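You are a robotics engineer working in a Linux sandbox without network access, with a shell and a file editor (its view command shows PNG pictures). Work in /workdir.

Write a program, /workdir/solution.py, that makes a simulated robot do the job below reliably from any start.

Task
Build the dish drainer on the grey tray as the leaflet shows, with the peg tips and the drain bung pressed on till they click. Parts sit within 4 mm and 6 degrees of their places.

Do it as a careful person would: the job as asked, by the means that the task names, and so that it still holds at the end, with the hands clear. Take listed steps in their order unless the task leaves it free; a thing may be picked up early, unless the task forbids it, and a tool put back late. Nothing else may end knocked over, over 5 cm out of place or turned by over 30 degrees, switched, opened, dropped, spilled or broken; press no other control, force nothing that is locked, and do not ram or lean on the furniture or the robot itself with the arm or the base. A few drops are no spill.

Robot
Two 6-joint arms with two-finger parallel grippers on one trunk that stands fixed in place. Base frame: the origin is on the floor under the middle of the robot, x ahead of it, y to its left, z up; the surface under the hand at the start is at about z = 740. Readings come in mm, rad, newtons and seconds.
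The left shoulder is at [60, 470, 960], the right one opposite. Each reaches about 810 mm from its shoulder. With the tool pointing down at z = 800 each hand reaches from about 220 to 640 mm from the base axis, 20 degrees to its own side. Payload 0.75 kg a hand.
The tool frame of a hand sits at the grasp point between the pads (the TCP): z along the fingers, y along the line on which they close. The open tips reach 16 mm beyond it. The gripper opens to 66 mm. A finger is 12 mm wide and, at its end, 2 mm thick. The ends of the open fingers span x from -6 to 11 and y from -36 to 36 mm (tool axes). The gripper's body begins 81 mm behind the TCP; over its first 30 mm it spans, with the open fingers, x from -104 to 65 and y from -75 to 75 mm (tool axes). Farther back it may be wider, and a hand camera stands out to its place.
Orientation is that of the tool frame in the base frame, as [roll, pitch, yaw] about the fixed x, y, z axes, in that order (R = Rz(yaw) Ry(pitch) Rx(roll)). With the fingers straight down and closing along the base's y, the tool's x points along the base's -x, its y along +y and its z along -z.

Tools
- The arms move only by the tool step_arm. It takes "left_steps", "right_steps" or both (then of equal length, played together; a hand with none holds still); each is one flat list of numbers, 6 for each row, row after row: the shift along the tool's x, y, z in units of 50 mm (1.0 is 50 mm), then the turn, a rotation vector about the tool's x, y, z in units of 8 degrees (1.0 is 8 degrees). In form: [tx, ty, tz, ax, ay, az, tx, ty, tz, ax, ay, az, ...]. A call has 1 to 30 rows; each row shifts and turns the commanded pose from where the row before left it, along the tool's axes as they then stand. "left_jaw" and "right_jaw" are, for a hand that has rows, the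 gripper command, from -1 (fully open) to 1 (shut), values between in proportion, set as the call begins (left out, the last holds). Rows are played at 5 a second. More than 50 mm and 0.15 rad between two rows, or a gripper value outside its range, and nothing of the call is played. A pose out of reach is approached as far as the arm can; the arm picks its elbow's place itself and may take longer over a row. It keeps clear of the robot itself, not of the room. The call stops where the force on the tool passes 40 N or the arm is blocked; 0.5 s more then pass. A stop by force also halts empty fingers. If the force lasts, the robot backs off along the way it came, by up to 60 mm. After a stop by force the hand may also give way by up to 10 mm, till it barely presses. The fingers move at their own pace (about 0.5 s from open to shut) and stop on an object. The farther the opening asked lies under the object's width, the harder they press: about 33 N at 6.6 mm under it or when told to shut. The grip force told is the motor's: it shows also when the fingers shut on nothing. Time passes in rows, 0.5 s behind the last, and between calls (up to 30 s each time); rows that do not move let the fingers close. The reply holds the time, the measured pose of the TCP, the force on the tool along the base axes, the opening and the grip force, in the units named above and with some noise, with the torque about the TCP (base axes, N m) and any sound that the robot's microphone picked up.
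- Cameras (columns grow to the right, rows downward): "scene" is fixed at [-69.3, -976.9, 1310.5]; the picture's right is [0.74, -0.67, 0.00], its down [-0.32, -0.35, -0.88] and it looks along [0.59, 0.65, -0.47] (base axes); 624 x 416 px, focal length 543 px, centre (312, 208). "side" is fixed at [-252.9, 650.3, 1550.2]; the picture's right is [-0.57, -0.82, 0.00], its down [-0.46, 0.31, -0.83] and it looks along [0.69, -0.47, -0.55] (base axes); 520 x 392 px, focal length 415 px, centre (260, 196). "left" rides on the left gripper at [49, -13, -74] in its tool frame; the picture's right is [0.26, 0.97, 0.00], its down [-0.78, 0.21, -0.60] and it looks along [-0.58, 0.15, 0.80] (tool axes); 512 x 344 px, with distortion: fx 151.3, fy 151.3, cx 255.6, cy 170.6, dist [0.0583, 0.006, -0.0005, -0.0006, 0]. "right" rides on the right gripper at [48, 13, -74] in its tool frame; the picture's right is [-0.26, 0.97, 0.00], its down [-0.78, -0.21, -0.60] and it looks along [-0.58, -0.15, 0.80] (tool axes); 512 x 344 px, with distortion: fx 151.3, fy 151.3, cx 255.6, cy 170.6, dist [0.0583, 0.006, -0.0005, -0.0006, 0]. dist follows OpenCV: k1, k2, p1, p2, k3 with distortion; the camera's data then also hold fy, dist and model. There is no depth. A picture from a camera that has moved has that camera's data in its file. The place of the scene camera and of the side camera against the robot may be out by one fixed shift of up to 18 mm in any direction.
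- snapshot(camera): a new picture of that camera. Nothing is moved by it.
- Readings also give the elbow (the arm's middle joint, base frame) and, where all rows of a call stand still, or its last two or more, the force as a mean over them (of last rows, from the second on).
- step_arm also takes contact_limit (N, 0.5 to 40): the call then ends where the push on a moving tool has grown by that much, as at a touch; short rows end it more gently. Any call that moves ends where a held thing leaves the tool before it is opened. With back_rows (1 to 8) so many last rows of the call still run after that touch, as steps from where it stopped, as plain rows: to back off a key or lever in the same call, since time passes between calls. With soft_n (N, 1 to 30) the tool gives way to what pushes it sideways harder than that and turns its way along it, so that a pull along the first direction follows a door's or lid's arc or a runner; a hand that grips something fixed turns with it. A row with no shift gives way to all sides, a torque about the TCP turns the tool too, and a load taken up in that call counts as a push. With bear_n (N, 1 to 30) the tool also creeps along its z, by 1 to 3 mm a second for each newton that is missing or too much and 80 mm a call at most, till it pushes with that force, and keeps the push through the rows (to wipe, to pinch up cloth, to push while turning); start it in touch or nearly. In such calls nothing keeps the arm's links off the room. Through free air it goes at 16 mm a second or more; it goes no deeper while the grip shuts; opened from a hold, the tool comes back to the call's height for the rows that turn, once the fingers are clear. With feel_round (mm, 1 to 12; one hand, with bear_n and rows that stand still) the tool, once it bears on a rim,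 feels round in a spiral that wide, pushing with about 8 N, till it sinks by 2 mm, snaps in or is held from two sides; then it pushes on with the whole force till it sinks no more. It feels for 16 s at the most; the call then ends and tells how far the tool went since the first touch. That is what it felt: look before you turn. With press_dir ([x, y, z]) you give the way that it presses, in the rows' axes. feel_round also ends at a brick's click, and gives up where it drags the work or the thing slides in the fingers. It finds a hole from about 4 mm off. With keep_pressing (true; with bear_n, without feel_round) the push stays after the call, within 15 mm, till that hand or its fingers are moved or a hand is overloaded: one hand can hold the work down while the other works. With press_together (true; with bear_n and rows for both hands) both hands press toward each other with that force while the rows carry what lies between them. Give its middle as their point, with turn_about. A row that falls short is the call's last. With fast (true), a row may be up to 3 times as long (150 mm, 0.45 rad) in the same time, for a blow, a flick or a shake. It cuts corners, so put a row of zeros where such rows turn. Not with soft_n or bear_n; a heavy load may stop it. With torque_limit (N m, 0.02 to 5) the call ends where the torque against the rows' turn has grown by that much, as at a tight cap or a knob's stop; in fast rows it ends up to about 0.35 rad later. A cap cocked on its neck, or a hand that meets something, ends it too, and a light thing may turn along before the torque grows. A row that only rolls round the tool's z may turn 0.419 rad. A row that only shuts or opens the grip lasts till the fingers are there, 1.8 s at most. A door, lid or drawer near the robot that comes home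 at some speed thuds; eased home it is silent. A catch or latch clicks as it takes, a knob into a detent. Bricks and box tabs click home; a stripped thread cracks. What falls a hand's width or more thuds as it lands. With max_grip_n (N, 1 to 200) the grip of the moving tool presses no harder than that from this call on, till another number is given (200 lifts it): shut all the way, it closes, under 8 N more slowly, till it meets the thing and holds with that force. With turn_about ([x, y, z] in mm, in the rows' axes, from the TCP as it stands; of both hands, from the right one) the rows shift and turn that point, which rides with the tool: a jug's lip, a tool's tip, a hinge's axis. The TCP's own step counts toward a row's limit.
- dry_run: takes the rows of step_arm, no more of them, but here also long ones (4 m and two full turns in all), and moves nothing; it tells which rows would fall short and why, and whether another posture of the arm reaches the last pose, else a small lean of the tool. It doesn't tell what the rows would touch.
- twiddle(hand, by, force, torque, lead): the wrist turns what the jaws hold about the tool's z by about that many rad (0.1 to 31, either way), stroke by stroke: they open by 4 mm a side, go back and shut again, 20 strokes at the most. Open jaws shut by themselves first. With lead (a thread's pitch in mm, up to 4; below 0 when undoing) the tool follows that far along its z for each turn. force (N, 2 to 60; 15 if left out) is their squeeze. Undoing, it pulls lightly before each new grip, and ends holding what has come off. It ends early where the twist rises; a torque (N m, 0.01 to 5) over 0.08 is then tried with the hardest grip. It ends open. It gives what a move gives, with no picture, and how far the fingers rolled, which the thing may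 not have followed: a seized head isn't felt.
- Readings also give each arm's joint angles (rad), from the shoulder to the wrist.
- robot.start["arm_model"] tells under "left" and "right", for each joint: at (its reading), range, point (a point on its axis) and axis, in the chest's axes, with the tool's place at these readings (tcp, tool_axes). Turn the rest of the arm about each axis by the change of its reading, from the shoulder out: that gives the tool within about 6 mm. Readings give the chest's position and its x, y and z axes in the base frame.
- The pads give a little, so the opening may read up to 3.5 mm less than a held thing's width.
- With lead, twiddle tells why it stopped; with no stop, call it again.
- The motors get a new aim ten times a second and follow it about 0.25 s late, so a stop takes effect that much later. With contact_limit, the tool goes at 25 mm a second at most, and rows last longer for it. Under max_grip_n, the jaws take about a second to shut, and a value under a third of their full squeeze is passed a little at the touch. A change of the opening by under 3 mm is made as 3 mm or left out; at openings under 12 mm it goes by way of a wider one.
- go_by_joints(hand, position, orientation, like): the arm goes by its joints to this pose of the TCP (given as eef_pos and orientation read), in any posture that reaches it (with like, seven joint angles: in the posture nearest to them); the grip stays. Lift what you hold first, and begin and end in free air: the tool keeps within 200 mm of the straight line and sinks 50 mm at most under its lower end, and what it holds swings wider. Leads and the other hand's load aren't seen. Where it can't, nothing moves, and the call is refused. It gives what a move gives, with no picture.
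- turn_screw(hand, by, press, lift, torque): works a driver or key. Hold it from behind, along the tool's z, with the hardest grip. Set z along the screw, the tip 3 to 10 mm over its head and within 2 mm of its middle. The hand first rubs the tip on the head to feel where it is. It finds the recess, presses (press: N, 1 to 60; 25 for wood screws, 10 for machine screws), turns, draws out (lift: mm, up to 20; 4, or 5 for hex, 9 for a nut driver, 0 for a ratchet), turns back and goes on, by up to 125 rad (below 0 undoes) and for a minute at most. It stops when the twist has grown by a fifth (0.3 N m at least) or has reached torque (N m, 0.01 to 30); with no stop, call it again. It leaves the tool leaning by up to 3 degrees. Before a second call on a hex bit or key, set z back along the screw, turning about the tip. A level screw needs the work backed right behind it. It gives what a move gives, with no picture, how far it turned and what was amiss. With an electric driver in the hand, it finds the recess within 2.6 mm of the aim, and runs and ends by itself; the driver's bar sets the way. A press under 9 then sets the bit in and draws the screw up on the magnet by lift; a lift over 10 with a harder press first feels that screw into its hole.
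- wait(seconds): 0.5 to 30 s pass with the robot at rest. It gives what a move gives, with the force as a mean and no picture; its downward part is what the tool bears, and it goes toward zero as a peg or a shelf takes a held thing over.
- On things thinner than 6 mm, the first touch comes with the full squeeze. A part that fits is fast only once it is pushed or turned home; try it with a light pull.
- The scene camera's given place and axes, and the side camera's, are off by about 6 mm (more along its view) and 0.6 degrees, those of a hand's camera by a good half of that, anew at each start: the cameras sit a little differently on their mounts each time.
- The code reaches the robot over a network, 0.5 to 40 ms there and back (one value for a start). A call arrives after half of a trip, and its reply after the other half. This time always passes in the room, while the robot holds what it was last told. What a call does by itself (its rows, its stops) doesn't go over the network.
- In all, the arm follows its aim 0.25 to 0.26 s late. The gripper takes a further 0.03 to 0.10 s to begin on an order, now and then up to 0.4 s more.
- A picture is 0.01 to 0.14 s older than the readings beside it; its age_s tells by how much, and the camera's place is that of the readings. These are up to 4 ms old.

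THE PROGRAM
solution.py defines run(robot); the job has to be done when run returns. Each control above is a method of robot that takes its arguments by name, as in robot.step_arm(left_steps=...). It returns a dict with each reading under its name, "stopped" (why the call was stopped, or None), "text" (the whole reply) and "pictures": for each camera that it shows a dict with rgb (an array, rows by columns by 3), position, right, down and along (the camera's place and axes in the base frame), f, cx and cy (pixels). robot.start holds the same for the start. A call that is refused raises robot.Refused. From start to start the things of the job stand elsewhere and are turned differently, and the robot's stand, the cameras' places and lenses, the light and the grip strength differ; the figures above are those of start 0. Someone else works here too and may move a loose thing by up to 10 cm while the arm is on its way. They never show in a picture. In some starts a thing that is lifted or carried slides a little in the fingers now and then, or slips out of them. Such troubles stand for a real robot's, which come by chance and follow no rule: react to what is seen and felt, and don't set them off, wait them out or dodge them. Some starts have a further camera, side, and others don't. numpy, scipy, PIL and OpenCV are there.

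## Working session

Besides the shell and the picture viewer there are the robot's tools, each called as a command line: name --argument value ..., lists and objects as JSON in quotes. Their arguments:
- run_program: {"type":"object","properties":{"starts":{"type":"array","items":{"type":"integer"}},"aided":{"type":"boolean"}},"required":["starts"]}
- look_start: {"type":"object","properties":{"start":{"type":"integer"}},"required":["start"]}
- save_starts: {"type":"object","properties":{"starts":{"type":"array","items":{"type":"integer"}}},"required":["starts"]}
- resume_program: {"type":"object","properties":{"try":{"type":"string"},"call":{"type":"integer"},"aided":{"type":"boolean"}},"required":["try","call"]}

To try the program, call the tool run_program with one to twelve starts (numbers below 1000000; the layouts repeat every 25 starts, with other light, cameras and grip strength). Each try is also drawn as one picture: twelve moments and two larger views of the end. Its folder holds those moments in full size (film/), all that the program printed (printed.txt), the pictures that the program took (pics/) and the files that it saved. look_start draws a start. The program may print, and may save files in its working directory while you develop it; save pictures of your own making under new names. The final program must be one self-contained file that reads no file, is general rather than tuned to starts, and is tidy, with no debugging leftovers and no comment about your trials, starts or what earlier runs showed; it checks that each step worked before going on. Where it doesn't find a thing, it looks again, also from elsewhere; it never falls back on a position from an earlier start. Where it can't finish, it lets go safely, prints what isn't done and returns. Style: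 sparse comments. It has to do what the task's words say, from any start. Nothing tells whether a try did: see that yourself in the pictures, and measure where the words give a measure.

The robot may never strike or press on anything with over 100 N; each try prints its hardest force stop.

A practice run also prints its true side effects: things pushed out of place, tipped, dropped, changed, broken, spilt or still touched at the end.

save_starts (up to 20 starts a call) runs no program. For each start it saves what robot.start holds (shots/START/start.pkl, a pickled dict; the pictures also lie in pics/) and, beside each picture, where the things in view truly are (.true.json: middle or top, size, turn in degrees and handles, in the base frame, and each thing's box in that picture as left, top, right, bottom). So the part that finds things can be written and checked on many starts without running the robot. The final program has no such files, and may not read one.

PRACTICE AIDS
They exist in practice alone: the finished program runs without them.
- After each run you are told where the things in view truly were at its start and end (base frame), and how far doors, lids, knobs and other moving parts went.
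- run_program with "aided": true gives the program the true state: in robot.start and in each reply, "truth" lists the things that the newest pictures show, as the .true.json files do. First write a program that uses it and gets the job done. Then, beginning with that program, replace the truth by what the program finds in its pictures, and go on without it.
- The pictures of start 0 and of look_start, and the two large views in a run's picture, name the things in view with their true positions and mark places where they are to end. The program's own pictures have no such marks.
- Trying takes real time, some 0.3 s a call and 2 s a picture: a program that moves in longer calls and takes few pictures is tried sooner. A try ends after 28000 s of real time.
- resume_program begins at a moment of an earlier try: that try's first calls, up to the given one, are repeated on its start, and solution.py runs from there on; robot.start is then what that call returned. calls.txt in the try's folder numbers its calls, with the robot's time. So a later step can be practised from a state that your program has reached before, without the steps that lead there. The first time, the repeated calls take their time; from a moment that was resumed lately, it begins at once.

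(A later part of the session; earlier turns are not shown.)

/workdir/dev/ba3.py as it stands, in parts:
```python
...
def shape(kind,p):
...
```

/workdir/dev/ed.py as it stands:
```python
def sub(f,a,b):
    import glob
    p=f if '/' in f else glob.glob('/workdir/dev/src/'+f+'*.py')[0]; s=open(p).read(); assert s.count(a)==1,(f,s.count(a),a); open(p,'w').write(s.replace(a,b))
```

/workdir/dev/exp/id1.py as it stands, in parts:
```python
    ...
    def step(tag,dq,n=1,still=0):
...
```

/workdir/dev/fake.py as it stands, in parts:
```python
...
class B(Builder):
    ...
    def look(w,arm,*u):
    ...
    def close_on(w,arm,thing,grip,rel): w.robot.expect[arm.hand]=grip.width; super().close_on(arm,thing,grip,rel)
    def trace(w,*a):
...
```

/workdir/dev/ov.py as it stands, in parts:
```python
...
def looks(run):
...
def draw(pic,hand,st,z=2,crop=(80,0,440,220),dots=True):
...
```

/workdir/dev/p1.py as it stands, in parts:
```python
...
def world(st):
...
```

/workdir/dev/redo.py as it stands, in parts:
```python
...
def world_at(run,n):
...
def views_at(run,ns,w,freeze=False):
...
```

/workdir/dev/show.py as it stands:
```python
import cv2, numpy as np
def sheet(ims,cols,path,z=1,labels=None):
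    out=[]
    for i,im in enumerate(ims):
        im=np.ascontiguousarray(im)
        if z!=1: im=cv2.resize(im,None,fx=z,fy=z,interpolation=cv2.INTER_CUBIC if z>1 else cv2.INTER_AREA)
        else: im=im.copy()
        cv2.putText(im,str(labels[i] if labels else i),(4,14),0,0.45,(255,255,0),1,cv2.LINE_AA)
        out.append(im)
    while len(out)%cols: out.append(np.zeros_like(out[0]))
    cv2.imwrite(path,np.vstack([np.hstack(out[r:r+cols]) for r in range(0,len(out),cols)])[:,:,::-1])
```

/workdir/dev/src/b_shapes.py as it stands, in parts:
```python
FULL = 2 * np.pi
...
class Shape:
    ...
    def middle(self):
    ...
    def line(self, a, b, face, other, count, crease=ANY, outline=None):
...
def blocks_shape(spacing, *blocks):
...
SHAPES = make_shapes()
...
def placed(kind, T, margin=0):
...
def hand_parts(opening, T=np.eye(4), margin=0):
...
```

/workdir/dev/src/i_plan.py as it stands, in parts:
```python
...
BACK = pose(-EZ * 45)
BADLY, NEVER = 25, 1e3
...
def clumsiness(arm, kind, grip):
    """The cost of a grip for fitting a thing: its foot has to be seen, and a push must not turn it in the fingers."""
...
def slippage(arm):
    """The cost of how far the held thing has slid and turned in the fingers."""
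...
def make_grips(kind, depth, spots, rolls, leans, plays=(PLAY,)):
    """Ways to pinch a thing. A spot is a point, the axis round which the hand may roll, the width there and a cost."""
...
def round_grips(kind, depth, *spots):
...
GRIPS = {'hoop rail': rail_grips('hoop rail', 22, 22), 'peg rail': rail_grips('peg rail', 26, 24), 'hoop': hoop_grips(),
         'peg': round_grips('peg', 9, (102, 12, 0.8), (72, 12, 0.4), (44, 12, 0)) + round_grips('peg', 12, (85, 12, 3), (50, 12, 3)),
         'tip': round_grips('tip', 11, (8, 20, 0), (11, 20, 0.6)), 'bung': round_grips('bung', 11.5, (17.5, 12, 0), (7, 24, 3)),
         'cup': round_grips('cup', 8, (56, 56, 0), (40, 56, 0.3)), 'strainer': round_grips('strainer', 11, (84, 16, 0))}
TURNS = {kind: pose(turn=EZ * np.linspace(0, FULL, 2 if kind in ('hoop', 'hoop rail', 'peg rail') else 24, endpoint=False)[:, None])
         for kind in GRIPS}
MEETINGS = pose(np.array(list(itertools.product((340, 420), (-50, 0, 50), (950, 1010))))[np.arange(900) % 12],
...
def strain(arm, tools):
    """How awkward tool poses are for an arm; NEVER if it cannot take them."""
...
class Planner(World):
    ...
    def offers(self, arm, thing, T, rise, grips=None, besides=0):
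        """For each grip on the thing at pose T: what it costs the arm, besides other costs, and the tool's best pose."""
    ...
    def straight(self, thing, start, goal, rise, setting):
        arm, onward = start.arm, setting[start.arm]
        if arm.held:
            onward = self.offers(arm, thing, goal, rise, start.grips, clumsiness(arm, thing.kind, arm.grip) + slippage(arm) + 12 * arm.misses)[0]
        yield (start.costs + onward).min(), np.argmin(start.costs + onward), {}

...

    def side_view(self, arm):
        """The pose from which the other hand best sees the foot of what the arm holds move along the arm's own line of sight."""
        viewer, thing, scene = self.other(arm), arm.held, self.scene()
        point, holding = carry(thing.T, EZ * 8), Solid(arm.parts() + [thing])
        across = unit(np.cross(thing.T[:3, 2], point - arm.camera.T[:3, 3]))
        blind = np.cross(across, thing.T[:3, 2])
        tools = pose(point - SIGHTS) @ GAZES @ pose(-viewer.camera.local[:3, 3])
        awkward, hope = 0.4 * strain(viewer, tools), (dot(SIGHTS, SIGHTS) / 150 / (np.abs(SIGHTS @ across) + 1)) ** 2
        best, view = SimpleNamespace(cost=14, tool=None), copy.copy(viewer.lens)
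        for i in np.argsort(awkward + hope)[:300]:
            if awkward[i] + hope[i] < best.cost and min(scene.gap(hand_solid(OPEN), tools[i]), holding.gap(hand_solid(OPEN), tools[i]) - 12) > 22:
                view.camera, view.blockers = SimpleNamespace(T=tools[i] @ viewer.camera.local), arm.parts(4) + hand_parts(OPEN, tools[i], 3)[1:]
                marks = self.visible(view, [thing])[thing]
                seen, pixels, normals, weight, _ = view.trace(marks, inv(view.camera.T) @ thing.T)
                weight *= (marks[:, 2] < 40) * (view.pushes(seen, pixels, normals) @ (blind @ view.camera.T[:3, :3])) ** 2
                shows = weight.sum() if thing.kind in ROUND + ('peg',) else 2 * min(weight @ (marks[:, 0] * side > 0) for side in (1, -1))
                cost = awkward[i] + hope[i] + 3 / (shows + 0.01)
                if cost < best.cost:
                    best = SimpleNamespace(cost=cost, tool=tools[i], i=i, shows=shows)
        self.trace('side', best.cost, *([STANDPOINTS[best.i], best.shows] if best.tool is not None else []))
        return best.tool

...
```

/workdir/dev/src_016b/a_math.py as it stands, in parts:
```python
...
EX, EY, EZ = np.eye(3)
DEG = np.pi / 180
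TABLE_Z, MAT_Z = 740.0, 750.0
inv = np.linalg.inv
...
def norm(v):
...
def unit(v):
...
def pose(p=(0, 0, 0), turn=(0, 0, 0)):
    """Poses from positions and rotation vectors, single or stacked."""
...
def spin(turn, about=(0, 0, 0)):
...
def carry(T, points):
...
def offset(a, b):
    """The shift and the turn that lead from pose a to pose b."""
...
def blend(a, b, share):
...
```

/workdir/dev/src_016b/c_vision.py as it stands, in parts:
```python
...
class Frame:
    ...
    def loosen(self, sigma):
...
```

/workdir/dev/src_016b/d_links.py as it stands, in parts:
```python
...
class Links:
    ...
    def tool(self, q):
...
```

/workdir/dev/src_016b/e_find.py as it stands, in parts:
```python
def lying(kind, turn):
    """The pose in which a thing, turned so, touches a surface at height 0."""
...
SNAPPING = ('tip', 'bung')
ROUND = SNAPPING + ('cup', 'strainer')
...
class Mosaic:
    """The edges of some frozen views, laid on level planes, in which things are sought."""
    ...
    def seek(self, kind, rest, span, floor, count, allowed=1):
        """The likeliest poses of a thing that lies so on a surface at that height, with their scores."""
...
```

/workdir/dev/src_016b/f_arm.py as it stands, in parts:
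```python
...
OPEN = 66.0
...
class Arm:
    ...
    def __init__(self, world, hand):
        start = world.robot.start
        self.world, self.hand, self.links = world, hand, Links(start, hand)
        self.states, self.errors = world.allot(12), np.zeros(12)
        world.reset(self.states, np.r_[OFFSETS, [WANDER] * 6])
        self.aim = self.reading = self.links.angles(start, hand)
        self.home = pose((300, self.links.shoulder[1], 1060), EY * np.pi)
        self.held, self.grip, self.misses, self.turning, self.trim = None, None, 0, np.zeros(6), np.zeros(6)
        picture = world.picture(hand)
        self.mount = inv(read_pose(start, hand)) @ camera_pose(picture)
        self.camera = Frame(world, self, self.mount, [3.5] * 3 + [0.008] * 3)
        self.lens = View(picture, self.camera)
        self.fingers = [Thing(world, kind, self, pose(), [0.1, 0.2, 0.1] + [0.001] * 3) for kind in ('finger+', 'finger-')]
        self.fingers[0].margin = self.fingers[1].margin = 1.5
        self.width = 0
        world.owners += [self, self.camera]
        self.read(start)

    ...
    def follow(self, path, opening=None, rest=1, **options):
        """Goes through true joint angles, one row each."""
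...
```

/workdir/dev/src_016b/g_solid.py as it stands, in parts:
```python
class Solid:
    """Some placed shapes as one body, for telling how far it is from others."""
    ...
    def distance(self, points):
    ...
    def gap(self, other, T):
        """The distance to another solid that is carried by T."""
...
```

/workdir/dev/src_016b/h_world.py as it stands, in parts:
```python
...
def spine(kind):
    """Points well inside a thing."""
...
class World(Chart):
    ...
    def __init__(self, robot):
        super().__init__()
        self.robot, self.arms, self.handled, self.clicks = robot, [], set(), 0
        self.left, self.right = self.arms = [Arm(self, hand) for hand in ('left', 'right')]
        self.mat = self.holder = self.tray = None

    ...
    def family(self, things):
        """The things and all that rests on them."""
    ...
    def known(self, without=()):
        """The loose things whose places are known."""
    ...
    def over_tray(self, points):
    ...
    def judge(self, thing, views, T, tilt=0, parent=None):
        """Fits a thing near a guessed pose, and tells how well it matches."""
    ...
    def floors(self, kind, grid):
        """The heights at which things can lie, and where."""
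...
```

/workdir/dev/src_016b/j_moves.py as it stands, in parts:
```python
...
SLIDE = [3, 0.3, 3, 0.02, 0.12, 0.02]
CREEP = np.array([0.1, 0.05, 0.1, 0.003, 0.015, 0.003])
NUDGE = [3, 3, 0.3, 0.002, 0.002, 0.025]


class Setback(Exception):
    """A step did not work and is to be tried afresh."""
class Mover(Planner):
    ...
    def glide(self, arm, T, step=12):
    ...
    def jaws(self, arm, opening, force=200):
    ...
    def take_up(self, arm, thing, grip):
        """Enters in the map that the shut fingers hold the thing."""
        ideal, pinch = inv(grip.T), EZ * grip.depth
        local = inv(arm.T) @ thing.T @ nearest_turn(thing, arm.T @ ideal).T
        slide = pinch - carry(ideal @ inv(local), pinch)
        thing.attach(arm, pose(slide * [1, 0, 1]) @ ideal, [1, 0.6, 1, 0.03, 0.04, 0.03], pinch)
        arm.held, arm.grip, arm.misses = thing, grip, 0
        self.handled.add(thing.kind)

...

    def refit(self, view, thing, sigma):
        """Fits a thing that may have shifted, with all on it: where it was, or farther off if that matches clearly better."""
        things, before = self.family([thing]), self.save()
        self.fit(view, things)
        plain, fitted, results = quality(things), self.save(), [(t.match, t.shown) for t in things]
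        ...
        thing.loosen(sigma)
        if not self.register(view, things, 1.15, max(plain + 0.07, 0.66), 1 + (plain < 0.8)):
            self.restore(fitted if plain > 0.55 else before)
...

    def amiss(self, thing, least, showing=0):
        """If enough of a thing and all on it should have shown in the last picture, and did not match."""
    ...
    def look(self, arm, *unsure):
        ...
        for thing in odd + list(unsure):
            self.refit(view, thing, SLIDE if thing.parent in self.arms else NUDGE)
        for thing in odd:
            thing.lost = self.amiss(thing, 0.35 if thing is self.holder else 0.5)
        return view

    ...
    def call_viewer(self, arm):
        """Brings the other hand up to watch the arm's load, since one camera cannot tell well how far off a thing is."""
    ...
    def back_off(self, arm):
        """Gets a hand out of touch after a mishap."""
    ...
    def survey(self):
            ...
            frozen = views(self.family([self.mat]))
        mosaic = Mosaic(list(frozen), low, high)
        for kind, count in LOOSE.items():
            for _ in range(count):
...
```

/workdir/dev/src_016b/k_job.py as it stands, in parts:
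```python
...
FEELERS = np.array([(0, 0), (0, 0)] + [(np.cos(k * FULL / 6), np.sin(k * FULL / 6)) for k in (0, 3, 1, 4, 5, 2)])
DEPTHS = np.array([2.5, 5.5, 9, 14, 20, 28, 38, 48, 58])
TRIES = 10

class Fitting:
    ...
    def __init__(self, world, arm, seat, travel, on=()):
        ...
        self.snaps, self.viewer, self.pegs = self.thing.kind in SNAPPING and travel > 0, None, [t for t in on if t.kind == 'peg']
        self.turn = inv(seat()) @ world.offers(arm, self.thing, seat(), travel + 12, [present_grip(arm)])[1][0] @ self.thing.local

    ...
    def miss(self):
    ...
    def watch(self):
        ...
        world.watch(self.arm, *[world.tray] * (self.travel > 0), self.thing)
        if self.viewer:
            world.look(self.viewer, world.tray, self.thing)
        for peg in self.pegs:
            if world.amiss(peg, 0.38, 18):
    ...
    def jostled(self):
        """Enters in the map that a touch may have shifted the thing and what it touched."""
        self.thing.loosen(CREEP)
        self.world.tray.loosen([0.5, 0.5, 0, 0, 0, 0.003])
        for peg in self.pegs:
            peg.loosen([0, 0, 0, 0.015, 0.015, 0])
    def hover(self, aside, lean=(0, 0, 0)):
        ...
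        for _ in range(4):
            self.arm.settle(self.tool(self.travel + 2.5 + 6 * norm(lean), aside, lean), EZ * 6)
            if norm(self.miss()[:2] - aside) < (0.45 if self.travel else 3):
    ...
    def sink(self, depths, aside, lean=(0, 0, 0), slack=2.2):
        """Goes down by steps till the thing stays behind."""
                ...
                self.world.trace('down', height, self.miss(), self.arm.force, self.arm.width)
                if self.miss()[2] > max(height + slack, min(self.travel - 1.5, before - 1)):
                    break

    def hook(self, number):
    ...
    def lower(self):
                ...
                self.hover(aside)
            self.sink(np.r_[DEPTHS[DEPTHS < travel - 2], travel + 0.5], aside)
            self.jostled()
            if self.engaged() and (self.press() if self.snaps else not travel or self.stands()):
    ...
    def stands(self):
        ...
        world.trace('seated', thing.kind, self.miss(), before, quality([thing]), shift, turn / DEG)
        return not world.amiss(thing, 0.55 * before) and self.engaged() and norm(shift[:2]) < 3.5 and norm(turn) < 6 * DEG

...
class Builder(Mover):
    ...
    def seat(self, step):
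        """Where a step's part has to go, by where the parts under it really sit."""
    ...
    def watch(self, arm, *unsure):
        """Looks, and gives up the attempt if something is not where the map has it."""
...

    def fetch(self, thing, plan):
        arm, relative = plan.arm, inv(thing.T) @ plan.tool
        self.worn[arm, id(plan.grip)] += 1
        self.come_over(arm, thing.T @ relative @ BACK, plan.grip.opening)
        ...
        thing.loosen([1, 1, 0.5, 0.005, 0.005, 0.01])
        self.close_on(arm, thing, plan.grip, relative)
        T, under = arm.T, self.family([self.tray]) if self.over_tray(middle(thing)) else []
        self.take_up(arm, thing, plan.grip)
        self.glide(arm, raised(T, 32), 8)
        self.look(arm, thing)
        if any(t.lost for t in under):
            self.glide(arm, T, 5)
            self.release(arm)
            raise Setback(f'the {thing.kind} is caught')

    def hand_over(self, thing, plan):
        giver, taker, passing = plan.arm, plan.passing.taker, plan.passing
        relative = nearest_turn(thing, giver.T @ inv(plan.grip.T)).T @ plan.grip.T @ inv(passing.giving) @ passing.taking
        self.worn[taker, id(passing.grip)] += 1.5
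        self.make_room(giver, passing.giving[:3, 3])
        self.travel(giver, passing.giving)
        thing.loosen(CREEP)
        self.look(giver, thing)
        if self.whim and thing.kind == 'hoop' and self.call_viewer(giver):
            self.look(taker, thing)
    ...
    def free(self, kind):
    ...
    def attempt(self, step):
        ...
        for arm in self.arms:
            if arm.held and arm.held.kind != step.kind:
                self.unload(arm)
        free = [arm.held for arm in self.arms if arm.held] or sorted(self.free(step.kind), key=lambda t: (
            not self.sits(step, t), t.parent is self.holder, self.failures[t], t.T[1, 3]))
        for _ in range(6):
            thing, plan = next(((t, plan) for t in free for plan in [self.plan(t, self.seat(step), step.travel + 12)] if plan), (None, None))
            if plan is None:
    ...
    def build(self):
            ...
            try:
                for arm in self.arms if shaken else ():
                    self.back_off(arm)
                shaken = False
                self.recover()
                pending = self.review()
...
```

View /workdir/dev/v/a.png

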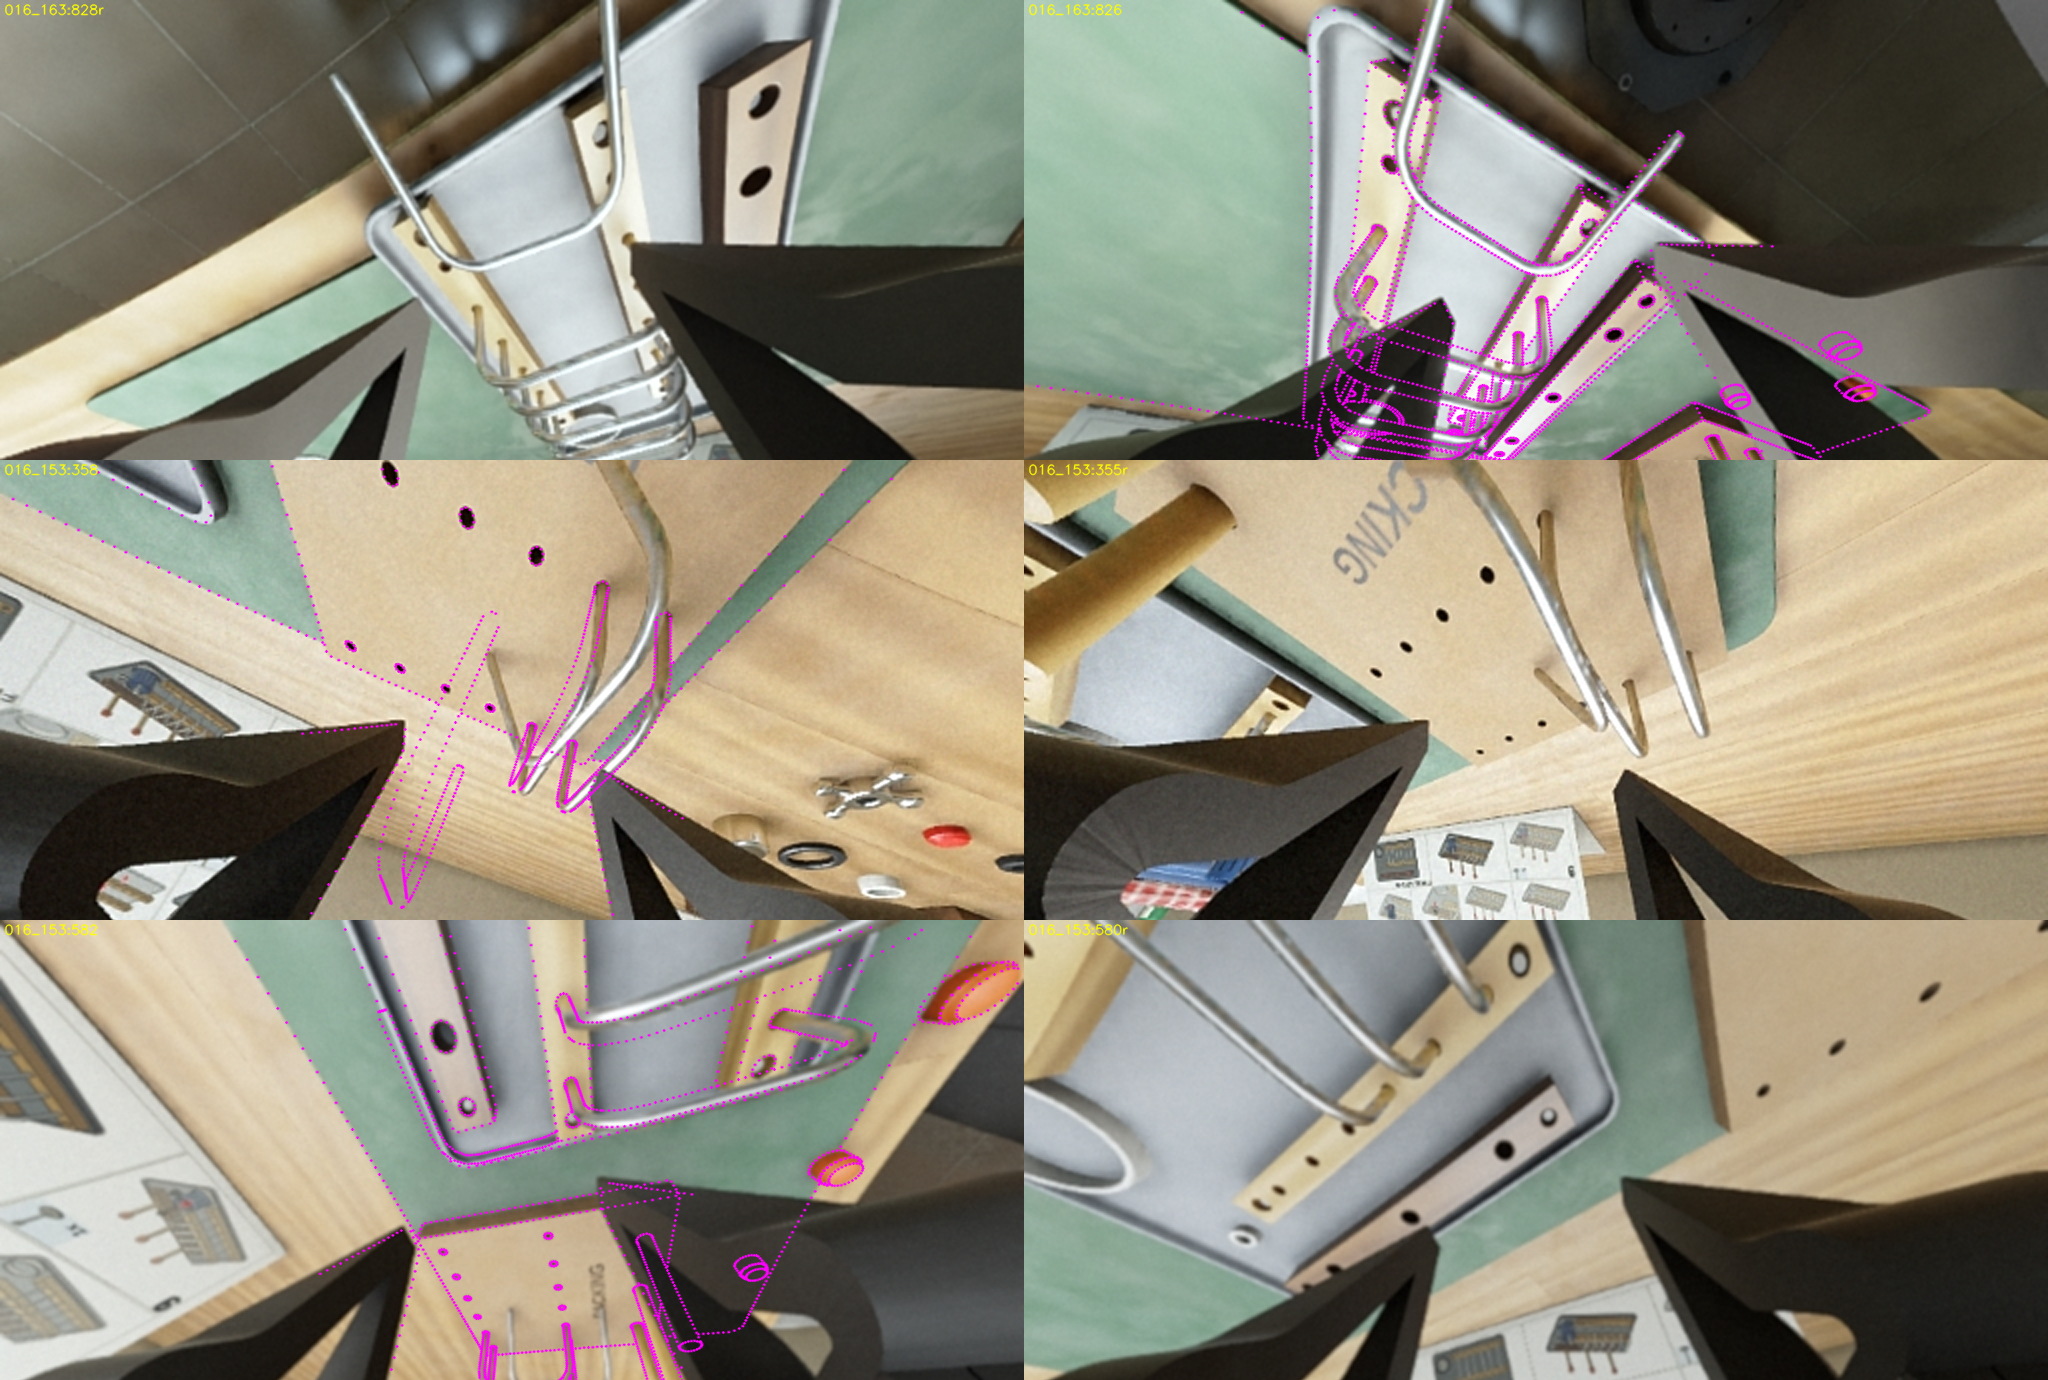

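```bash
cd /workdir/dev; cat > e40.py <<'E'
from ed import sub
# 1, 2
sub('k_',"DEPTHS = np.array([2.5, 5.5, 9, 14, 20, 28, 38, 48, 58])\n","DEPTHS, FINE_DEPTHS = np.array([2.5, 5.5, 9, 14, 20, 28, 38, 48, 58]), np.array([-0.5, 1, 2.5, 4.5, 8, 14])\n")
sub('k_',"        self.thing.loosen(CREEP)\n        self.world.tray.loosen([0.5, 0.5, 0, 0, 0, 0.003])\n","        self.thing.loosen(TWIST if self.wiry else CREEP)\n        self.world.tray.loosen([0.5, 0.5, 0, 0, 0, 0.003])\n")
sub('k_',"        self.turn = inv(seat())","        self.wiry = self.thing.kind == 'hoop' and travel > 0  # the lightest touch turns a wire in the fingers\n        self.turn = inv(seat())")
sub('k_',"""                if self.miss()[2] > max(height + slack, min(self.travel - 1.5, before - 1)):
                    break
""","""                stuck = self.wiry or self.miss()[2] > min(self.travel - 1.5, before - 1)
                if stuck and self.miss()[2] > height + (1.5 + 0.13 * (self.travel - height) if self.wiry else slack):
                    break
""")
sub('k_',"            self.sink(np.r_[DEPTHS[DEPTHS < travel - 2], travel + 0.5], aside)\n","            self.sink(np.r_[FINE_DEPTHS if self.wiry else DEPTHS[DEPTHS < travel - 2], travel + 0.5], aside)\n")
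sub('k_',"self.tool(self.travel + 2.5 + 6 * norm(lean), aside, lean)","self.tool(self.travel + 2.5 + 0.5 * self.wiry + 6 * norm(lean), aside, lean)")
sub('j_',"NUDGE = [3, 3, 0.3, 0.002, 0.002, 0.025]\n","TWIST, SWING = [0.3, 0.1, 0.3, 0.028, 0.035, 0.018], [5, 0.5, 5, 0.2, 0.3, 0.2]\nNUDGE = [3, 3, 0.3, 0.002, 0.002, 0.025]\n")
# 3
sub('j_',"""            self.refit(view, thing, SLIDE if thing.parent in self.arms else NUDGE)
""","""            self.refit(view, thing, SLIDE if thing.parent in self.arms else NUDGE)
            if thing.parent in self.arms and thing.kind not in SNAPPING and self.amiss(thing, 0.55, 20):
                self.refit(view, thing, SWING, 4)
""")
sub('j_',"    def refit(self, view, thing, sigma):","    def refit(self, view, thing, sigma, tries=1):")
sub('j_',"max(plain + 0.07, 0.66), 1 + (plain < 0.8))","max(plain + 0.07, 0.66), tries + (plain < 0.8))")
sub('k_',"""        if self.viewer:
            world.look(self.viewer, world.tray, self.thing)
        for peg""","""        unseen = self.wiry and world.amiss(self.thing, 0.55)
        self.viewer = self.viewer or unseen and world.call_viewer(self.arm)
        if self.viewer:
            world.look(self.viewer, world.tray, self.thing)
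        if unseen and self.viewer:
            world.look(self.arm, self.thing)
        if unseen and world.amiss(self.thing, 0.55):
            self.arm.setbacks += 1
            raise Setback(f'the {self.thing.kind} does not show where it should')
        for peg""")
sub('k_',"return not world.amiss(thing, 0.55 * before) and","return not world.amiss(thing, max(0.55 * before, 0.55 * self.wiry)) and")
sub('f_',"self.held, self.grip, self.misses, self.turning, self.trim = None, None, 0, np.zeros(6), np.zeros(6)","self.held, self.grip, self.misses, self.setbacks = None, None, 0, 0\n        self.turning, self.trim = np.zeros(6), np.zeros(6)")
sub('j_',"arm.held, arm.grip, arm.misses = thing, grip, 0","arm.held, arm.grip, arm.misses, arm.setbacks = thing, grip, 0, 0")
sub('k_',"            if arm.held and arm.held.kind != step.kind:\n","            if arm.held and (arm.held.kind != step.kind or arm.setbacks > 2):\n")
sub('k_',"""                for arm in self.arms if shaken else ():
                    self.back_off(arm)
""","""                for arm in self.arms if shaken else ():
                    arm.setbacks += 1
                    self.back_off(arm)
""")
sub('i_',"""            onward = self.offers(arm, thing, goal, rise, start.grips, clumsiness(arm, thing.kind, arm.grip) + slippage(arm) + 12 * arm.misses)[0]
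""","""            worry = clumsiness(arm, thing.kind, arm.grip) + 12 * arm.misses + (slippage(arm) if slippage(arm) < BADLY else NEVER)
            onward = self.offers(arm, thing, goal, rise, start.grips, worry)[0]
""")
# 6
sub('i_',"'cup': round_grips('cup', 8, (56, 56, 0), (40, 56, 0.3)), 'strainer': round_grips('strainer', 11, (84, 16, 0))}\nTURNS = {kind: pose(turn=EZ * np.linspace(0, FULL, 2 if kind in ('hoop', 'hoop rail', 'peg rail') else 24, endpoint=False)[:, None])\n         for kind in GRIPS}",
"'cup': round_grips('cup', 8, (56, 56, 0), (40, 56, 0.3)), 'strainer': round_grips('strainer', 11, (84, 16, 0)),\n         'tray': make_grips('tray', 12, [((x, y, 12), EX, 4, abs(x) / 100) for x in range(-130, 131, 52) for y in (-108, 108)], [0], (-25, 0, 25))}\nTURNS = {kind: pose(turn=EZ * np.linspace(0, FULL, 24 if kind in ROUND + ('peg',) else 2, endpoint=False)[:, None]) for kind in GRIPS}")
sub('i_',"""    def side_view(self, arm):""","""    def hardship(self, thing, goal, rise):
        \"\"\"The least that it costs either arm to hold the thing at the goal.\"\"\"
        return min(self.offers(arm, thing, goal, rise)[0].min() for arm in self.arms)

    def haul(self, thing, seat, rise):
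        \"\"\"A way to slide the tray, within a little of its place, that makes a seat on it much easier to reach, or None.\"\"\"
        tray, local, load = self.tray, self.tray.local, self.family([self.tray])
        others, best = Solid(self.known(load) + [placed('stand', pose())]), SimpleNamespace(cost=min(self.hardship(thing, seat(), rise), 50) - 2)
        for arm in self.arms if best.cost > 6 else ():
            costs, tools = self.offers(arm, tray, tray.T, 30)
            way = unit((arm.links.shoulder - seat()[:3, 3]) * [1, 1, 0])
            for far, turn in itertools.product((0, 22, 38), range(-20, 21, 10)):
                move = pose(way * far) @ self.tray_place @ pose(turn=EZ * turn * DEG) @ inv(tray.T)
                hauling = costs + strain(arm, move @ tools)
                i = np.argmin(hauling)
                body = Solid(load + hand_parts(OPEN / 2, tools[i]))
                if hauling[i] < NEVER and min(others.gap(body, blend(pose(), move, share)) for share in (0.5, 1)) > min(others.gap(body, pose()) - 1, 10):
                    tray.local = inv(self.mat.T) @ move @ tray.T
                    cost = self.hardship(thing, seat(), rise) + (hauling[i] + far / 20 + abs(turn) / 8) / 4
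                    tray.local = local
                    if cost < best.cost:
                        best = SimpleNamespace(cost=cost, arm=arm, grip=GRIPS['tray'][i], tool=tools[i], move=move)
        return best if hasattr(best, 'arm') else None

    def side_view(self, arm):""")
sub('j_',"        mosaic = Mosaic(list(frozen), low, high)\n","        self.tray_place, mosaic = self.tray.T, Mosaic(list(frozen), low, high)\n")
sub('h_',"self.mat = self.holder = self.tray = None","self.mat = self.holder = self.tray = self.tray_place = None")
sub('k_',"""    def fetch(self, thing, plan):
        arm, relative = plan.arm, inv(thing.T) @ plan.tool
""","""    def grasp(self, thing, plan):
        arm, relative = plan.arm, inv(thing.T) @ plan.tool
""")
sub('k_',"""        self.close_on(arm, thing, plan.grip, relative)
        T, under = arm.T, self.family([self.tray]) if self.over_tray(middle(thing)) else []
""","""        self.close_on(arm, thing, plan.grip, relative)

    def slide_tray(self, plan):
        arm, tray = plan.arm, self.tray
        self.grasp(tray, plan)
        T = arm.T
        arm.follow(arm.line(T, plan.move @ T, 4), rest=3)
        self.jaws(arm, plan.grip.opening)
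        shift, turn = offset(T, arm.T)
        tray.local = inv(self.mat.T) @ pose(shift * [1, 1, 0]) @ spin(turn * EZ, T[:3, 3]) @ tray.T
        tray.loosen([3, 3, 0, 0, 0, 0.04])
        self.glide(arm, arm.T @ BACK)
        self.watch(arm, tray)

    def fetch(self, thing, plan):
        arm = plan.arm
        self.grasp(thing, plan)
        T, under = arm.T, self.family([self.tray]) if self.over_tray(middle(thing)) else []
""")
sub('k_',"""        for _ in range(6):
            thing, plan = next""","""        haul = free and free[0].parent not in self.arms and self.haul(free[0], lambda: self.seat(step), step.travel + 12)
        if haul:
            self.trace('plan', 'tray', haul)
            self.slide_tray(haul)
        for _ in range(6):
            thing, plan = next""")
E
python e40.py; sed -i 's/        w.tray=w.parts(.tray.)\[0\]/        w.tray=w.parts("tray")[0]; w.tray_place=w.tray.T/' fake.py; cat src/a_math.py | sed -n 20,84p; (python fake.py 19 & python fake.py 23; wait)
```

```text
DEG = np.pi / 180
TABLE_Z, MAT_Z = 740.0, 750.0
inv = np.linalg.inv


def dot(a, b):
    return np.einsum('...i,...i->...', a, b)


def norm(v):
    return np.sqrt(dot(v, v))


def unit(v):
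    return v / np.maximum(norm(v), 1e-9)[..., None]


def cross(a, b):
    return a[..., [1, 2, 0]] * b[..., [2, 0, 1]] - a[..., [2, 0, 1]] * b[..., [1, 2, 0]]


def pose(p=(0, 0, 0), turn=(0, 0, 0)):
    """Poses from positions and rotation vectors, single or stacked."""
    p, turn = np.asarray(p, float), np.array(turn, float)
    T = np.zeros(max(p.shape[:-1], turn.shape[:-1]) + (4, 4))
    T[..., :3, :3] = cv2.Rodrigues(turn)[0] if turn.ndim == 1 else Rotation.from_rotvec(turn).as_matrix()
    T[..., :3, 3] = p
    T[..., 3, 3] = 1
    return T


def from_axes(p, *axes):
    T = pose(p)
    u, _, v = np.linalg.svd(np.column_stack(axes))
    T[:3, :3] = u @ v
    return T


def spin(turn, about=(0, 0, 0)):
    T = pose(about, turn)
    T[..., :3, 3] -= T[..., :3, :3] @ about
    return T


def rotvec(T):
    return Rotation.from_matrix(T[..., :3, :3]).as_rotvec()


def carry(T, points):
    return points @ np.swapaxes(T[..., :3, :3], -1, -2) + (T[..., None, :3, 3] if T.ndim > 2 else T[:3, 3])


def offset(a, b):
    """The shift and the turn that lead from pose a to pose b."""
    return b[:3, 3] - a[:3, 3], rotvec(b @ inv(a))


def blend(a, b, share):
    shift, turn = offset(a, b)
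    return pose(shift * share) @ spin(turn * share, a[:3, 3]) @ a


def screw(axes, through):
    """Twists (velocity at the origin, then spin) of unit turns about the axes, as columns."""
    return np.vstack([cross(through, axes).T, axes.T])
19 hr:R1 hr:R0 pr:R5 h:L>10 h:R1/0.24 h:L>12 h:R2/0.25 h:L12/0.21 h:L7/0.23 h:L4/0.23 h:L3/0.23 p:L2 p:L1 p:L0 t:L4 (5.5) t:L2 (3.4) t:L1 (2.0) t:R5 b:R4 (4.1) c:R1 s:R0 pending 0 calls 483 rows 2099 55s
23 hr:R2 hr:R3 pr:R0 h:L>12 h:R3/0.23 h:L>11 h:R3/0.23 h:L>11 h:R3/0.23 h:L>10 h:R3/0.23 h:L>11 h:R3/0.23 h:L>10 h:R3/0.23 p:L3 p:L>6 p:R2 p:L>6 p:R2 t:R2 (2.4) t:L_8@391,45,0 t:R3 (5.3) t:L_8@391,45,0 t:R3 (4.0) t:R3 b:R1 (3.3) c:R1 s:R1 pending 0 calls 594 rows 3011 80s
```

```bash
cd /workdir/dev; cat redo.py exp/log.py ov.py; cat h29.py; python h29.py 2>&1 | head -50
```

```text
"""world_at(run,n): the map as logged at the last look before call n (poses only); views_at: frozen views."""
from ov import *
CACHE={}
def load(run):
    if run not in CACHE: CACHE.clear(); CACHE[run]=looks(run)
    return CACHE[run]
def world_at(run,n):
    s,log,L=load(run)
    class R:
        start=s
        def snapshot(self,camera): return s
    w=Builder(R()); st=L[max(k for k in L if k<=n)][2]
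    for a in w.arms:
        d=st['arms'][a.hand]; a.errors=np.r_[d['bias'],np.zeros(6)]
        a.read([l[4] for l in log if l[0]=='call' and l[1]<=n and 'left_width' in l[4]][-1]); a.camera.local=inv(d['T'])@d['camera']
    for (k,T,m,sh),lost in list(zip(st['things'],st['lost']))[4:]:
        if k in('bench','mat'): t=w.mat=Thing(w,'mat',None,T,[0]*6)
        else: t=Thing(w,k,w.mat,inv(w.mat.T)@T,[1,1,1,.01,.01,.01]); t.lost=lost
    if not w.parts('holder'): Thing(w,'holder',w.mat,pose(),[0]*6)
    w.holder,w.tray=w.parts('holder')[0],w.parts('tray')[0]
    for a in w.arms:
        d=st['arms'][a.hand]
        if d['held'] is not None: t=a.held=w.things[d['held']]; t.attach(a,inv(d['T'])@t.T,[1,1,1,.01,.01,.01])
    w.missing=set(); w.log=log
    return w
def views_at(run,ns,w,freeze=False):
    L=load(run)[2]; out=[]
    for n in ns:
        pic,hand,st,_=L[n]; v=View(decode(pic),Fixture(w.mat,st['arms'][hand]['camera'])); v.size=np.array([512,344]); i=0 if hand=='left' else 2
        v.fingers=[SimpleNamespace(kind=k,T=T,margin=1.5,shape=SHAPES[k]) for k,T,_,_ in st['things'][i:i+2]]; out.append(w.freeze(v) if freeze else v)
    return out
def crop(w,v,t,r=40,size=200,dots=True):
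    u=np.clip(v.project(carry(inv(v.camera.T),middle(t))).astype(int),r,v.size-r-1)
    return cv2.resize(overlay(w,v,3,[t] if dots else [w.mat],(u[0]-r,u[1]-r,u[0]+r,u[1]+r)),(size,size),interpolation=cv2.INTER_AREA)
import pickle, time
cv2.setNumThreads(1)
class Tap:
    """Wraps the robot and records all."""
    def __init__(s,robot): s.r=robot; s.start=robot.start; s.log=[]; s.n=s.pics=0; s.Refused=robot.Refused
    def __getattr__(s,name):
        def f(**k):
            s.n+=1
            try: r=getattr(s.r,name)(**k)
            except s.Refused as e: s.log.append(('refused',s.n,name,k,str(e))); raise
            c=dict(r); c.pop('truth',None)
            if c.get('pictures'):
                c['pictures']={n:{**p,'rgb':s.pics} for n,p in c['pictures'].items()}; s.pics+=1
            s.log.append(('call',s.n,name,k,c)); return r
        return f
    def note(s,*a): s.log.append(('note',s.n)+a)
    def dump(s): pickle.dump((s.start,s.log),open('log.pkl','wb'))
def state(w):
    return dict(things=[(t.kind,t.T,t.match,t.shown) for t in w.things],lost=[t.lost for t in w.things],cpu=time.process_time(),arms={a.hand:dict(T=a.T,q=a.q,bias=a.bias,camera=a.camera.T,aim=a.aim,width=a.width,held=None if a.held is None else w.things.index(a.held)) for a in w.arms})
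def plain(x):
    if isinstance(x,Arm): return x.hand
    if isinstance(x,SimpleNamespace): return {k:plain(v) for k,v in vars(x).items()}
    return x
_look=Mover.look
def look(s,arm,*u):
    v=_look(s,arm,*u); s.robot.note('look',arm.hand,state(s),[s.things.index(t) for t in u]); return v
Mover.look=look
_find=World.find
def find(s,t,m,*a):
    q=_find(s,t,m,*a); s.robot.note('find',t.kind,s.things.index(t),q,t.T,len(m.views)); return q
World.find=find
Builder.trace=lambda s,*a: s.robot.note(*map(plain,a))
import sys; sys.path.insert(0,'/workdir/dev')
from lib import *
def loadlog(run):
    s,log=pickle.load(open(run+'/log.pkl','rb')); F=[f for f in sorted(glob.glob(run+'/pics/*.png'),key=lambda f:int(os.path.basename(f).split('_')[0])) if '/000_' not in f]
    for l in log:
        for p in (l[4].get('pictures') or {}).values() if l[0]=='call' else ():
            if isinstance(p['rgb'],int): p['rgb']=F[p['rgb']]
    return s,log
def looks(run):
    s,log=loadlog(run); pic=None; out={}
    for l in log:
        if l[0]=='call' and l[4].get('pictures'): pic=list(l[4]['pictures'].values())[0]
        if l[0]=='note' and l[2]=='look': out[l[1]]=(pic,l[3],l[4],l[5])
    return s,log,out
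def decode(pic): return {**pic,'rgb':cv2.imread(pic['rgb'])[...,::-1].copy() if isinstance(pic['rgb'],str) else cv2.imdecode(pic['rgb'],1)}
def draw(pic,hand,st,z=2,crop=(80,0,440,220),dots=True):
    c=Chart(); v=View(decode(pic),SimpleNamespace(T=st['arms'][hand]['camera']))
    for k,T,m,sh in st['things']:
        t=Thing(c,k,None,T,[1]*6); t.margin=1.5 if 'finger' in k else -.3
    im=cv2.resize(v.rgb,None,fx=z,fy=z,interpolation=cv2.INTER_CUBIC)
    if dots:
      for t,m in c.visible(v,c.things).items():
        _,u,n,w,_=v.trace(m,inv(v.camera.T)@t.T)
        for p in u[w>0]: cv2.circle(im,tuple(int(k) for k in np.rint(((p+.5)*z-.5)*8)),4+z,(255,0,255),-1,cv2.LINE_AA,3)
    return im[crop[1]*z:crop[3]*z,crop[0]*z:crop[2]*z]
if __name__=='__main__':
    s,log,L=looks(sys.argv[1]); ns=[max(k for k in L if k<=int(a.rstrip('r'))) for a in sys.argv[2:]]
    sheet([draw(*L[n][:3],dots=not a.endswith('r')) for n,a in zip(ns,sys.argv[2:])],2 if len(ns)<7 else 3,'dev/v/a.png',labels=ns)
# all drops
import sys; sys.path.insert(0,'/workdir/dev')
from lib import *
for run in sys.argv[1:]:
    if not os.path.exists(run+'/log.pkl'): continue
    s,log=pickle.load(open(run+'/log.pkl','rb')); out=[]; picks=0; prev={'left':None,'right':None}
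    for i,l in enumerate(log):
        if l[0]=='call' and 'left_width' in l[4]: rep=l[4]; call=l
        if l[0]!='note': continue
        if l[2]=='look':
            st=l[4]
            for h,A in st['arms'].items():
                if A['held'] is not None and A['held']!=prev[h]: picks+=1; t0=rep['time']; n0=l[1]; p0=np.array(rep[h+'_eef_pos'])
                prev[h]=A['held']
        if l[2]=='plan': arm=l[4]['arm']; pn=l[1]
        if l[2]=='setback' and 'slipped' in l[3]:
            held=[h for h in prev if prev[h] is not None]; h=held[0] if held else arm
            F=[x for x in log[i:] if x[0]=='note' and x[2] in('find','plan')]; k=next((j for j,x in enumerate(F) if x[2]=='plan'),len(F))
            out.append(f"{l[1]} {l[3][4:-12]} pick#{picks} {'+%d'%(l[1]-n0) if held else 'at lift'} z{rep[h+'_eef_pos'][2]:.0f}"+(f" -> {F[k-1][5]:.2f} {F[k-1][6][:3,3].round()}" if k else ''))
    if out: print(run[5:8],run[14:],'picks',picks,' | '.join(out))
```

```bash
cd /workdir; python dev/h29.py runs/01[3-6]_* 2>&1 | cut -c1-330
```

```text
013 96 picks 24 1161 peg pick#24 +1 z982
014 108 picks 25 431 hoop pick#8 +62 z961 -> 0.77 [288.  11. 764.]
014 112 picks 20 70 hoop rail pick#1 +1 z862 -> 1.15 [ 412. -513.  753.] | 91 hoop rail pick#2 +1 z861 -> 1.05 [ 434. -228.  757.]
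015 143 picks 26 801 bung pick#21 +83 z908 -> 0.91 [ 604. -356.  766.]
016 153 picks 13 180 peg rail pick#3 at lift z805 -> 0.98 [ 505. -589.  751.] | 350 hoop pick#9 +1 z929 -> 0.70 [ 531. -193.  755.] | 505 hoop pick#11 at lift z808 -> 0.80 [ 525. -198.  756.]
016 158 picks 14 66 hoop rail pick#0 at lift z802 -> 1.15 [ 471. -418.  751.]
016 163 picks 21 209 peg rail pick#7 +3 z806 -> 1.02 [ 437. -111.  756.]
016 168 picks 14 68 hoop rail pick#1 +1 z892 -> 1.19 [ 471. -517.  754.] | 488 hoop pick#12 +90 z1019 -> 0.98 [346.  10. 756.]
```

```bash
cd /workdir/dev; cat > e41.py <<'E'
from ed import sub
sub('k_',"T, under = arm.T, self.family([self.tray]) if self.over_tray(middle(thing)) else []\n","T, under = arm.T, self.family([self.tray]) if self.over_tray(middle(thing)) else [self.holder] * (thing.parent is self.holder)\n")
sub('h_',"""    return SHAPES[kind].middle + np.linspace(-70, 70, 5)[:, None] * EX * ('rail' in kind) + EZ * 43 * (kind == 'hoop')
""","""    if kind == 'hoop':
        return SHAPES[kind].rods[:, :6].reshape(-1, 2, 3).mean(1)
    return SHAPES[kind].middle + np.linspace(-70, 70, 5)[:, None] * EX * ('rail' in kind)
""")
sub('b_',"        'stand': blocks","        'rim': blocks_shape(1e4, *[((-160, 160), (105 * side, 110 * side), (0, 15)) for side in (1, -1)],\n                            *[((155 * side, 160 * side), (-110, 110), (0, 15)) for side in (1, -1)]),\n        'stand': blocks")
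sub('h_',"""        others, results = Solid(self.known(self.family([thing])) + [placed('room', self.mat.T)]), []
""","""        known, results = self.known(self.family([thing])), []
        others = Solid(known + [placed('room', self.mat.T)] + [placed('rim', t.T) for t in known if t is self.tray])
""")
E
python e41.py; cat > w2.py <<'E'
from redo import *
import lib
np.set_printoptions(precision=2,suppress=True,linewidth=200)
os.chdir('/workdir')
run='runs/016_start153'; L=load(run)[2]; print([k for k in L if 345<k<415])
w=world_at(run,358); w.handled={'hoop'}; t=w.things[9]; print(t.T[:3,3],t.lost); t.lost=True
ns=[k for k in L if 351<=k<=358]; V=views_at(run,ns,w,True)
point=np.r_[middle(t)[:2],MAT_Z]; reach=130+.6*t.shape.size
m=Mosaic(V,point-reach,point+reach); others=Solid(w.known([t])+[placed('room',w.mat.T),placed('rim',w.tray.T)])
res=[]
for tilt in (12,22,30,38,45,52,58,64,70,76,83,90):
    rest=lying('hoop',EX*tilt*DEG)
    for h,allowed in w.floors('hoop',m.grid):
        t0=time.time(); pk=[p for p in m.seek('hoop',rest,FULL,750+h,5,allowed) if others.distance(carry(p[1],spine('hoop'))).min()>-2]
        if pk: res.append((pk[0][0],tilt,h,pk[0][1],time.time()-t0))
for s,tilt,h,T,dt in sorted(res,key=lambda r:-r[0])[:16]:
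    t0=time.time(); q=w.judge(t,V,T,0.12); print(f'{s:.2f}',tilt,h,T[:3,3],T[:3,2],f'{dt:.1f}s -> {q:.2f}',t.T[:3,3],t.T[:3,2],f'{time.time()-t0:.1f}s')
E
python w2.py
```

```text
[349, 354, 356, 358, 361, 363, 365, 367, 369, 371, 373, 376, 378, 380, 382, 384, 386, 388, 391, 393, 395, 397, 399, 401, 403, 405, 408, 410, 412, 414]
[557.28  58.46 835.73] True
0.71 12 22 [425.13   1.21 772.07] [ 0.2  -0.04  0.98] 0.2s -> 0.44 [426.21  -0.28 771.65] [0.12 0.01 0.99] 0.1s
0.71 12 0 [449.05 -39.36 750.07] [-0.2   0.04  0.98] 0.1s -> 0.37 [439.66 -35.94 749.57] [-0.09 -0.01  1.  ] 0.1s
0.69 22 0 [463.77 -38.65 750.22] [-0.37  0.08  0.93] 0.1s -> 0.30 [457.23 -35.73 748.47] [-0.3   0.05  0.95] 0.1s
0.65 52 0 [ 489.55 -106.99  751.15] [-0.09  0.78  0.62] 0.1s -> 0.74 [ 489.24 -108.15  751.77] [-0.08  0.78  0.62] 0.1s
0.64 22 22 [407.91 -14.5  772.22] [ 0.37 -0.08  0.93] 0.1s -> 0.30 [410.85 -17.12 769.95] [ 0.26 -0.    0.97] 0.1s
0.64 45 0 [482.55 -90.98 750.88] [-0.04  0.71  0.71] 0.1s -> 0.52 [482.99 -95.29 755.26] [-0.03  0.75  0.66] 0.1s
0.64 30 0 [439.4   61.37 750.4 ] [-0.26  0.43  0.87] 0.1s -> 0.19 [442.81  57.63 753.71] [-0.33  0.51  0.79] 0.1s
0.64 22 -10.0 [671.27 -91.15 740.22] [-0.37  0.08  0.93] 0.1s -> 0.33 [666.76 -93.59 738.61] [-0.32  0.08  0.94] 0.1s
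0.63 38 0 [454.09  58.26 750.64] [-0.36  0.5   0.79] 0.1s -> 0.19 [447.13  50.5  752.96] [-0.22  0.57  0.79] 0.1s
0.61 45 22 [491.04 -48.34 772.88] [-0.7   0.13  0.71] 0.1s -> 0.37 [499.48 -42.58 786.73] [-0.91 -0.01  0.41] 0.1s
0.61 52 22 [497.25 -55.89 773.15] [-0.78  0.13  0.62] 0.1s -> 0.21 [503.85 -50.02 783.59] [-0.91 -0.02  0.4 ] 0.1s
0.61 38 22 [486.96 -35.28 772.64] [-0.6   0.11  0.79] 0.1s -> 0.23 [483.71 -26.9  773.75] [-0.62 -0.06  0.78] 0.1s
0.59 30 22 [479.69 -29.12 772.4 ] [-0.5   0.03  0.87] 0.2s -> 0.26 [477.37 -21.05 774.95] [-0.52 -0.16  0.84] 0.2s
0.57 12 -10.0 [646.55 -69.36 740.07] [-0.2   0.04  0.98] 0.2s -> 0.31 [643.73 -72.34 741.82] [-0.16  0.04  0.99] 0.2s
0.54 52 5 [ 487.25 -115.89  756.15] [-0.78  0.13  0.62] 0.1s -> 0.26 [ 492.5  -120.09  765.86] [-0.88  0.19  0.44] 0.1s
0.53 30 -10.0 [689.11 -92.94 740.4 ] [-0.49  0.12  0.87] 0.2s -> 0.39 [693.32 -93.26 744.04] [-0.53  0.12  0.84] 0.1s
```

```bash
cd /workdir; cat > dev/ov3.py <<'E'
import sys; sys.path.insert(0,'/workdir/dev')
from ov import *
ims=[];lab=[]
for a in sys.argv[1:]:
    r,n=a.split(':'); s,log,L=looks(glob.glob('runs/'+r.replace('_','_start'))[0]); d=not n.endswith('r'); n=max(k for k in L if k<=int(n.rstrip('r')))
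    ims.append(draw(*L[n][:3],z=1,crop=(0,0,512,344),dots=d)); lab.append(a)
sheet(ims,3,'dev/v/a.png',labels=lab)
E
python dev/ov3.py 016_153:349r 016_153:354r 016_153:356r 016_153:358r 016_153:373r 016_153:376r 016_153:378r 016_153:380r 016_153:384r
```

```text
(no output)
```

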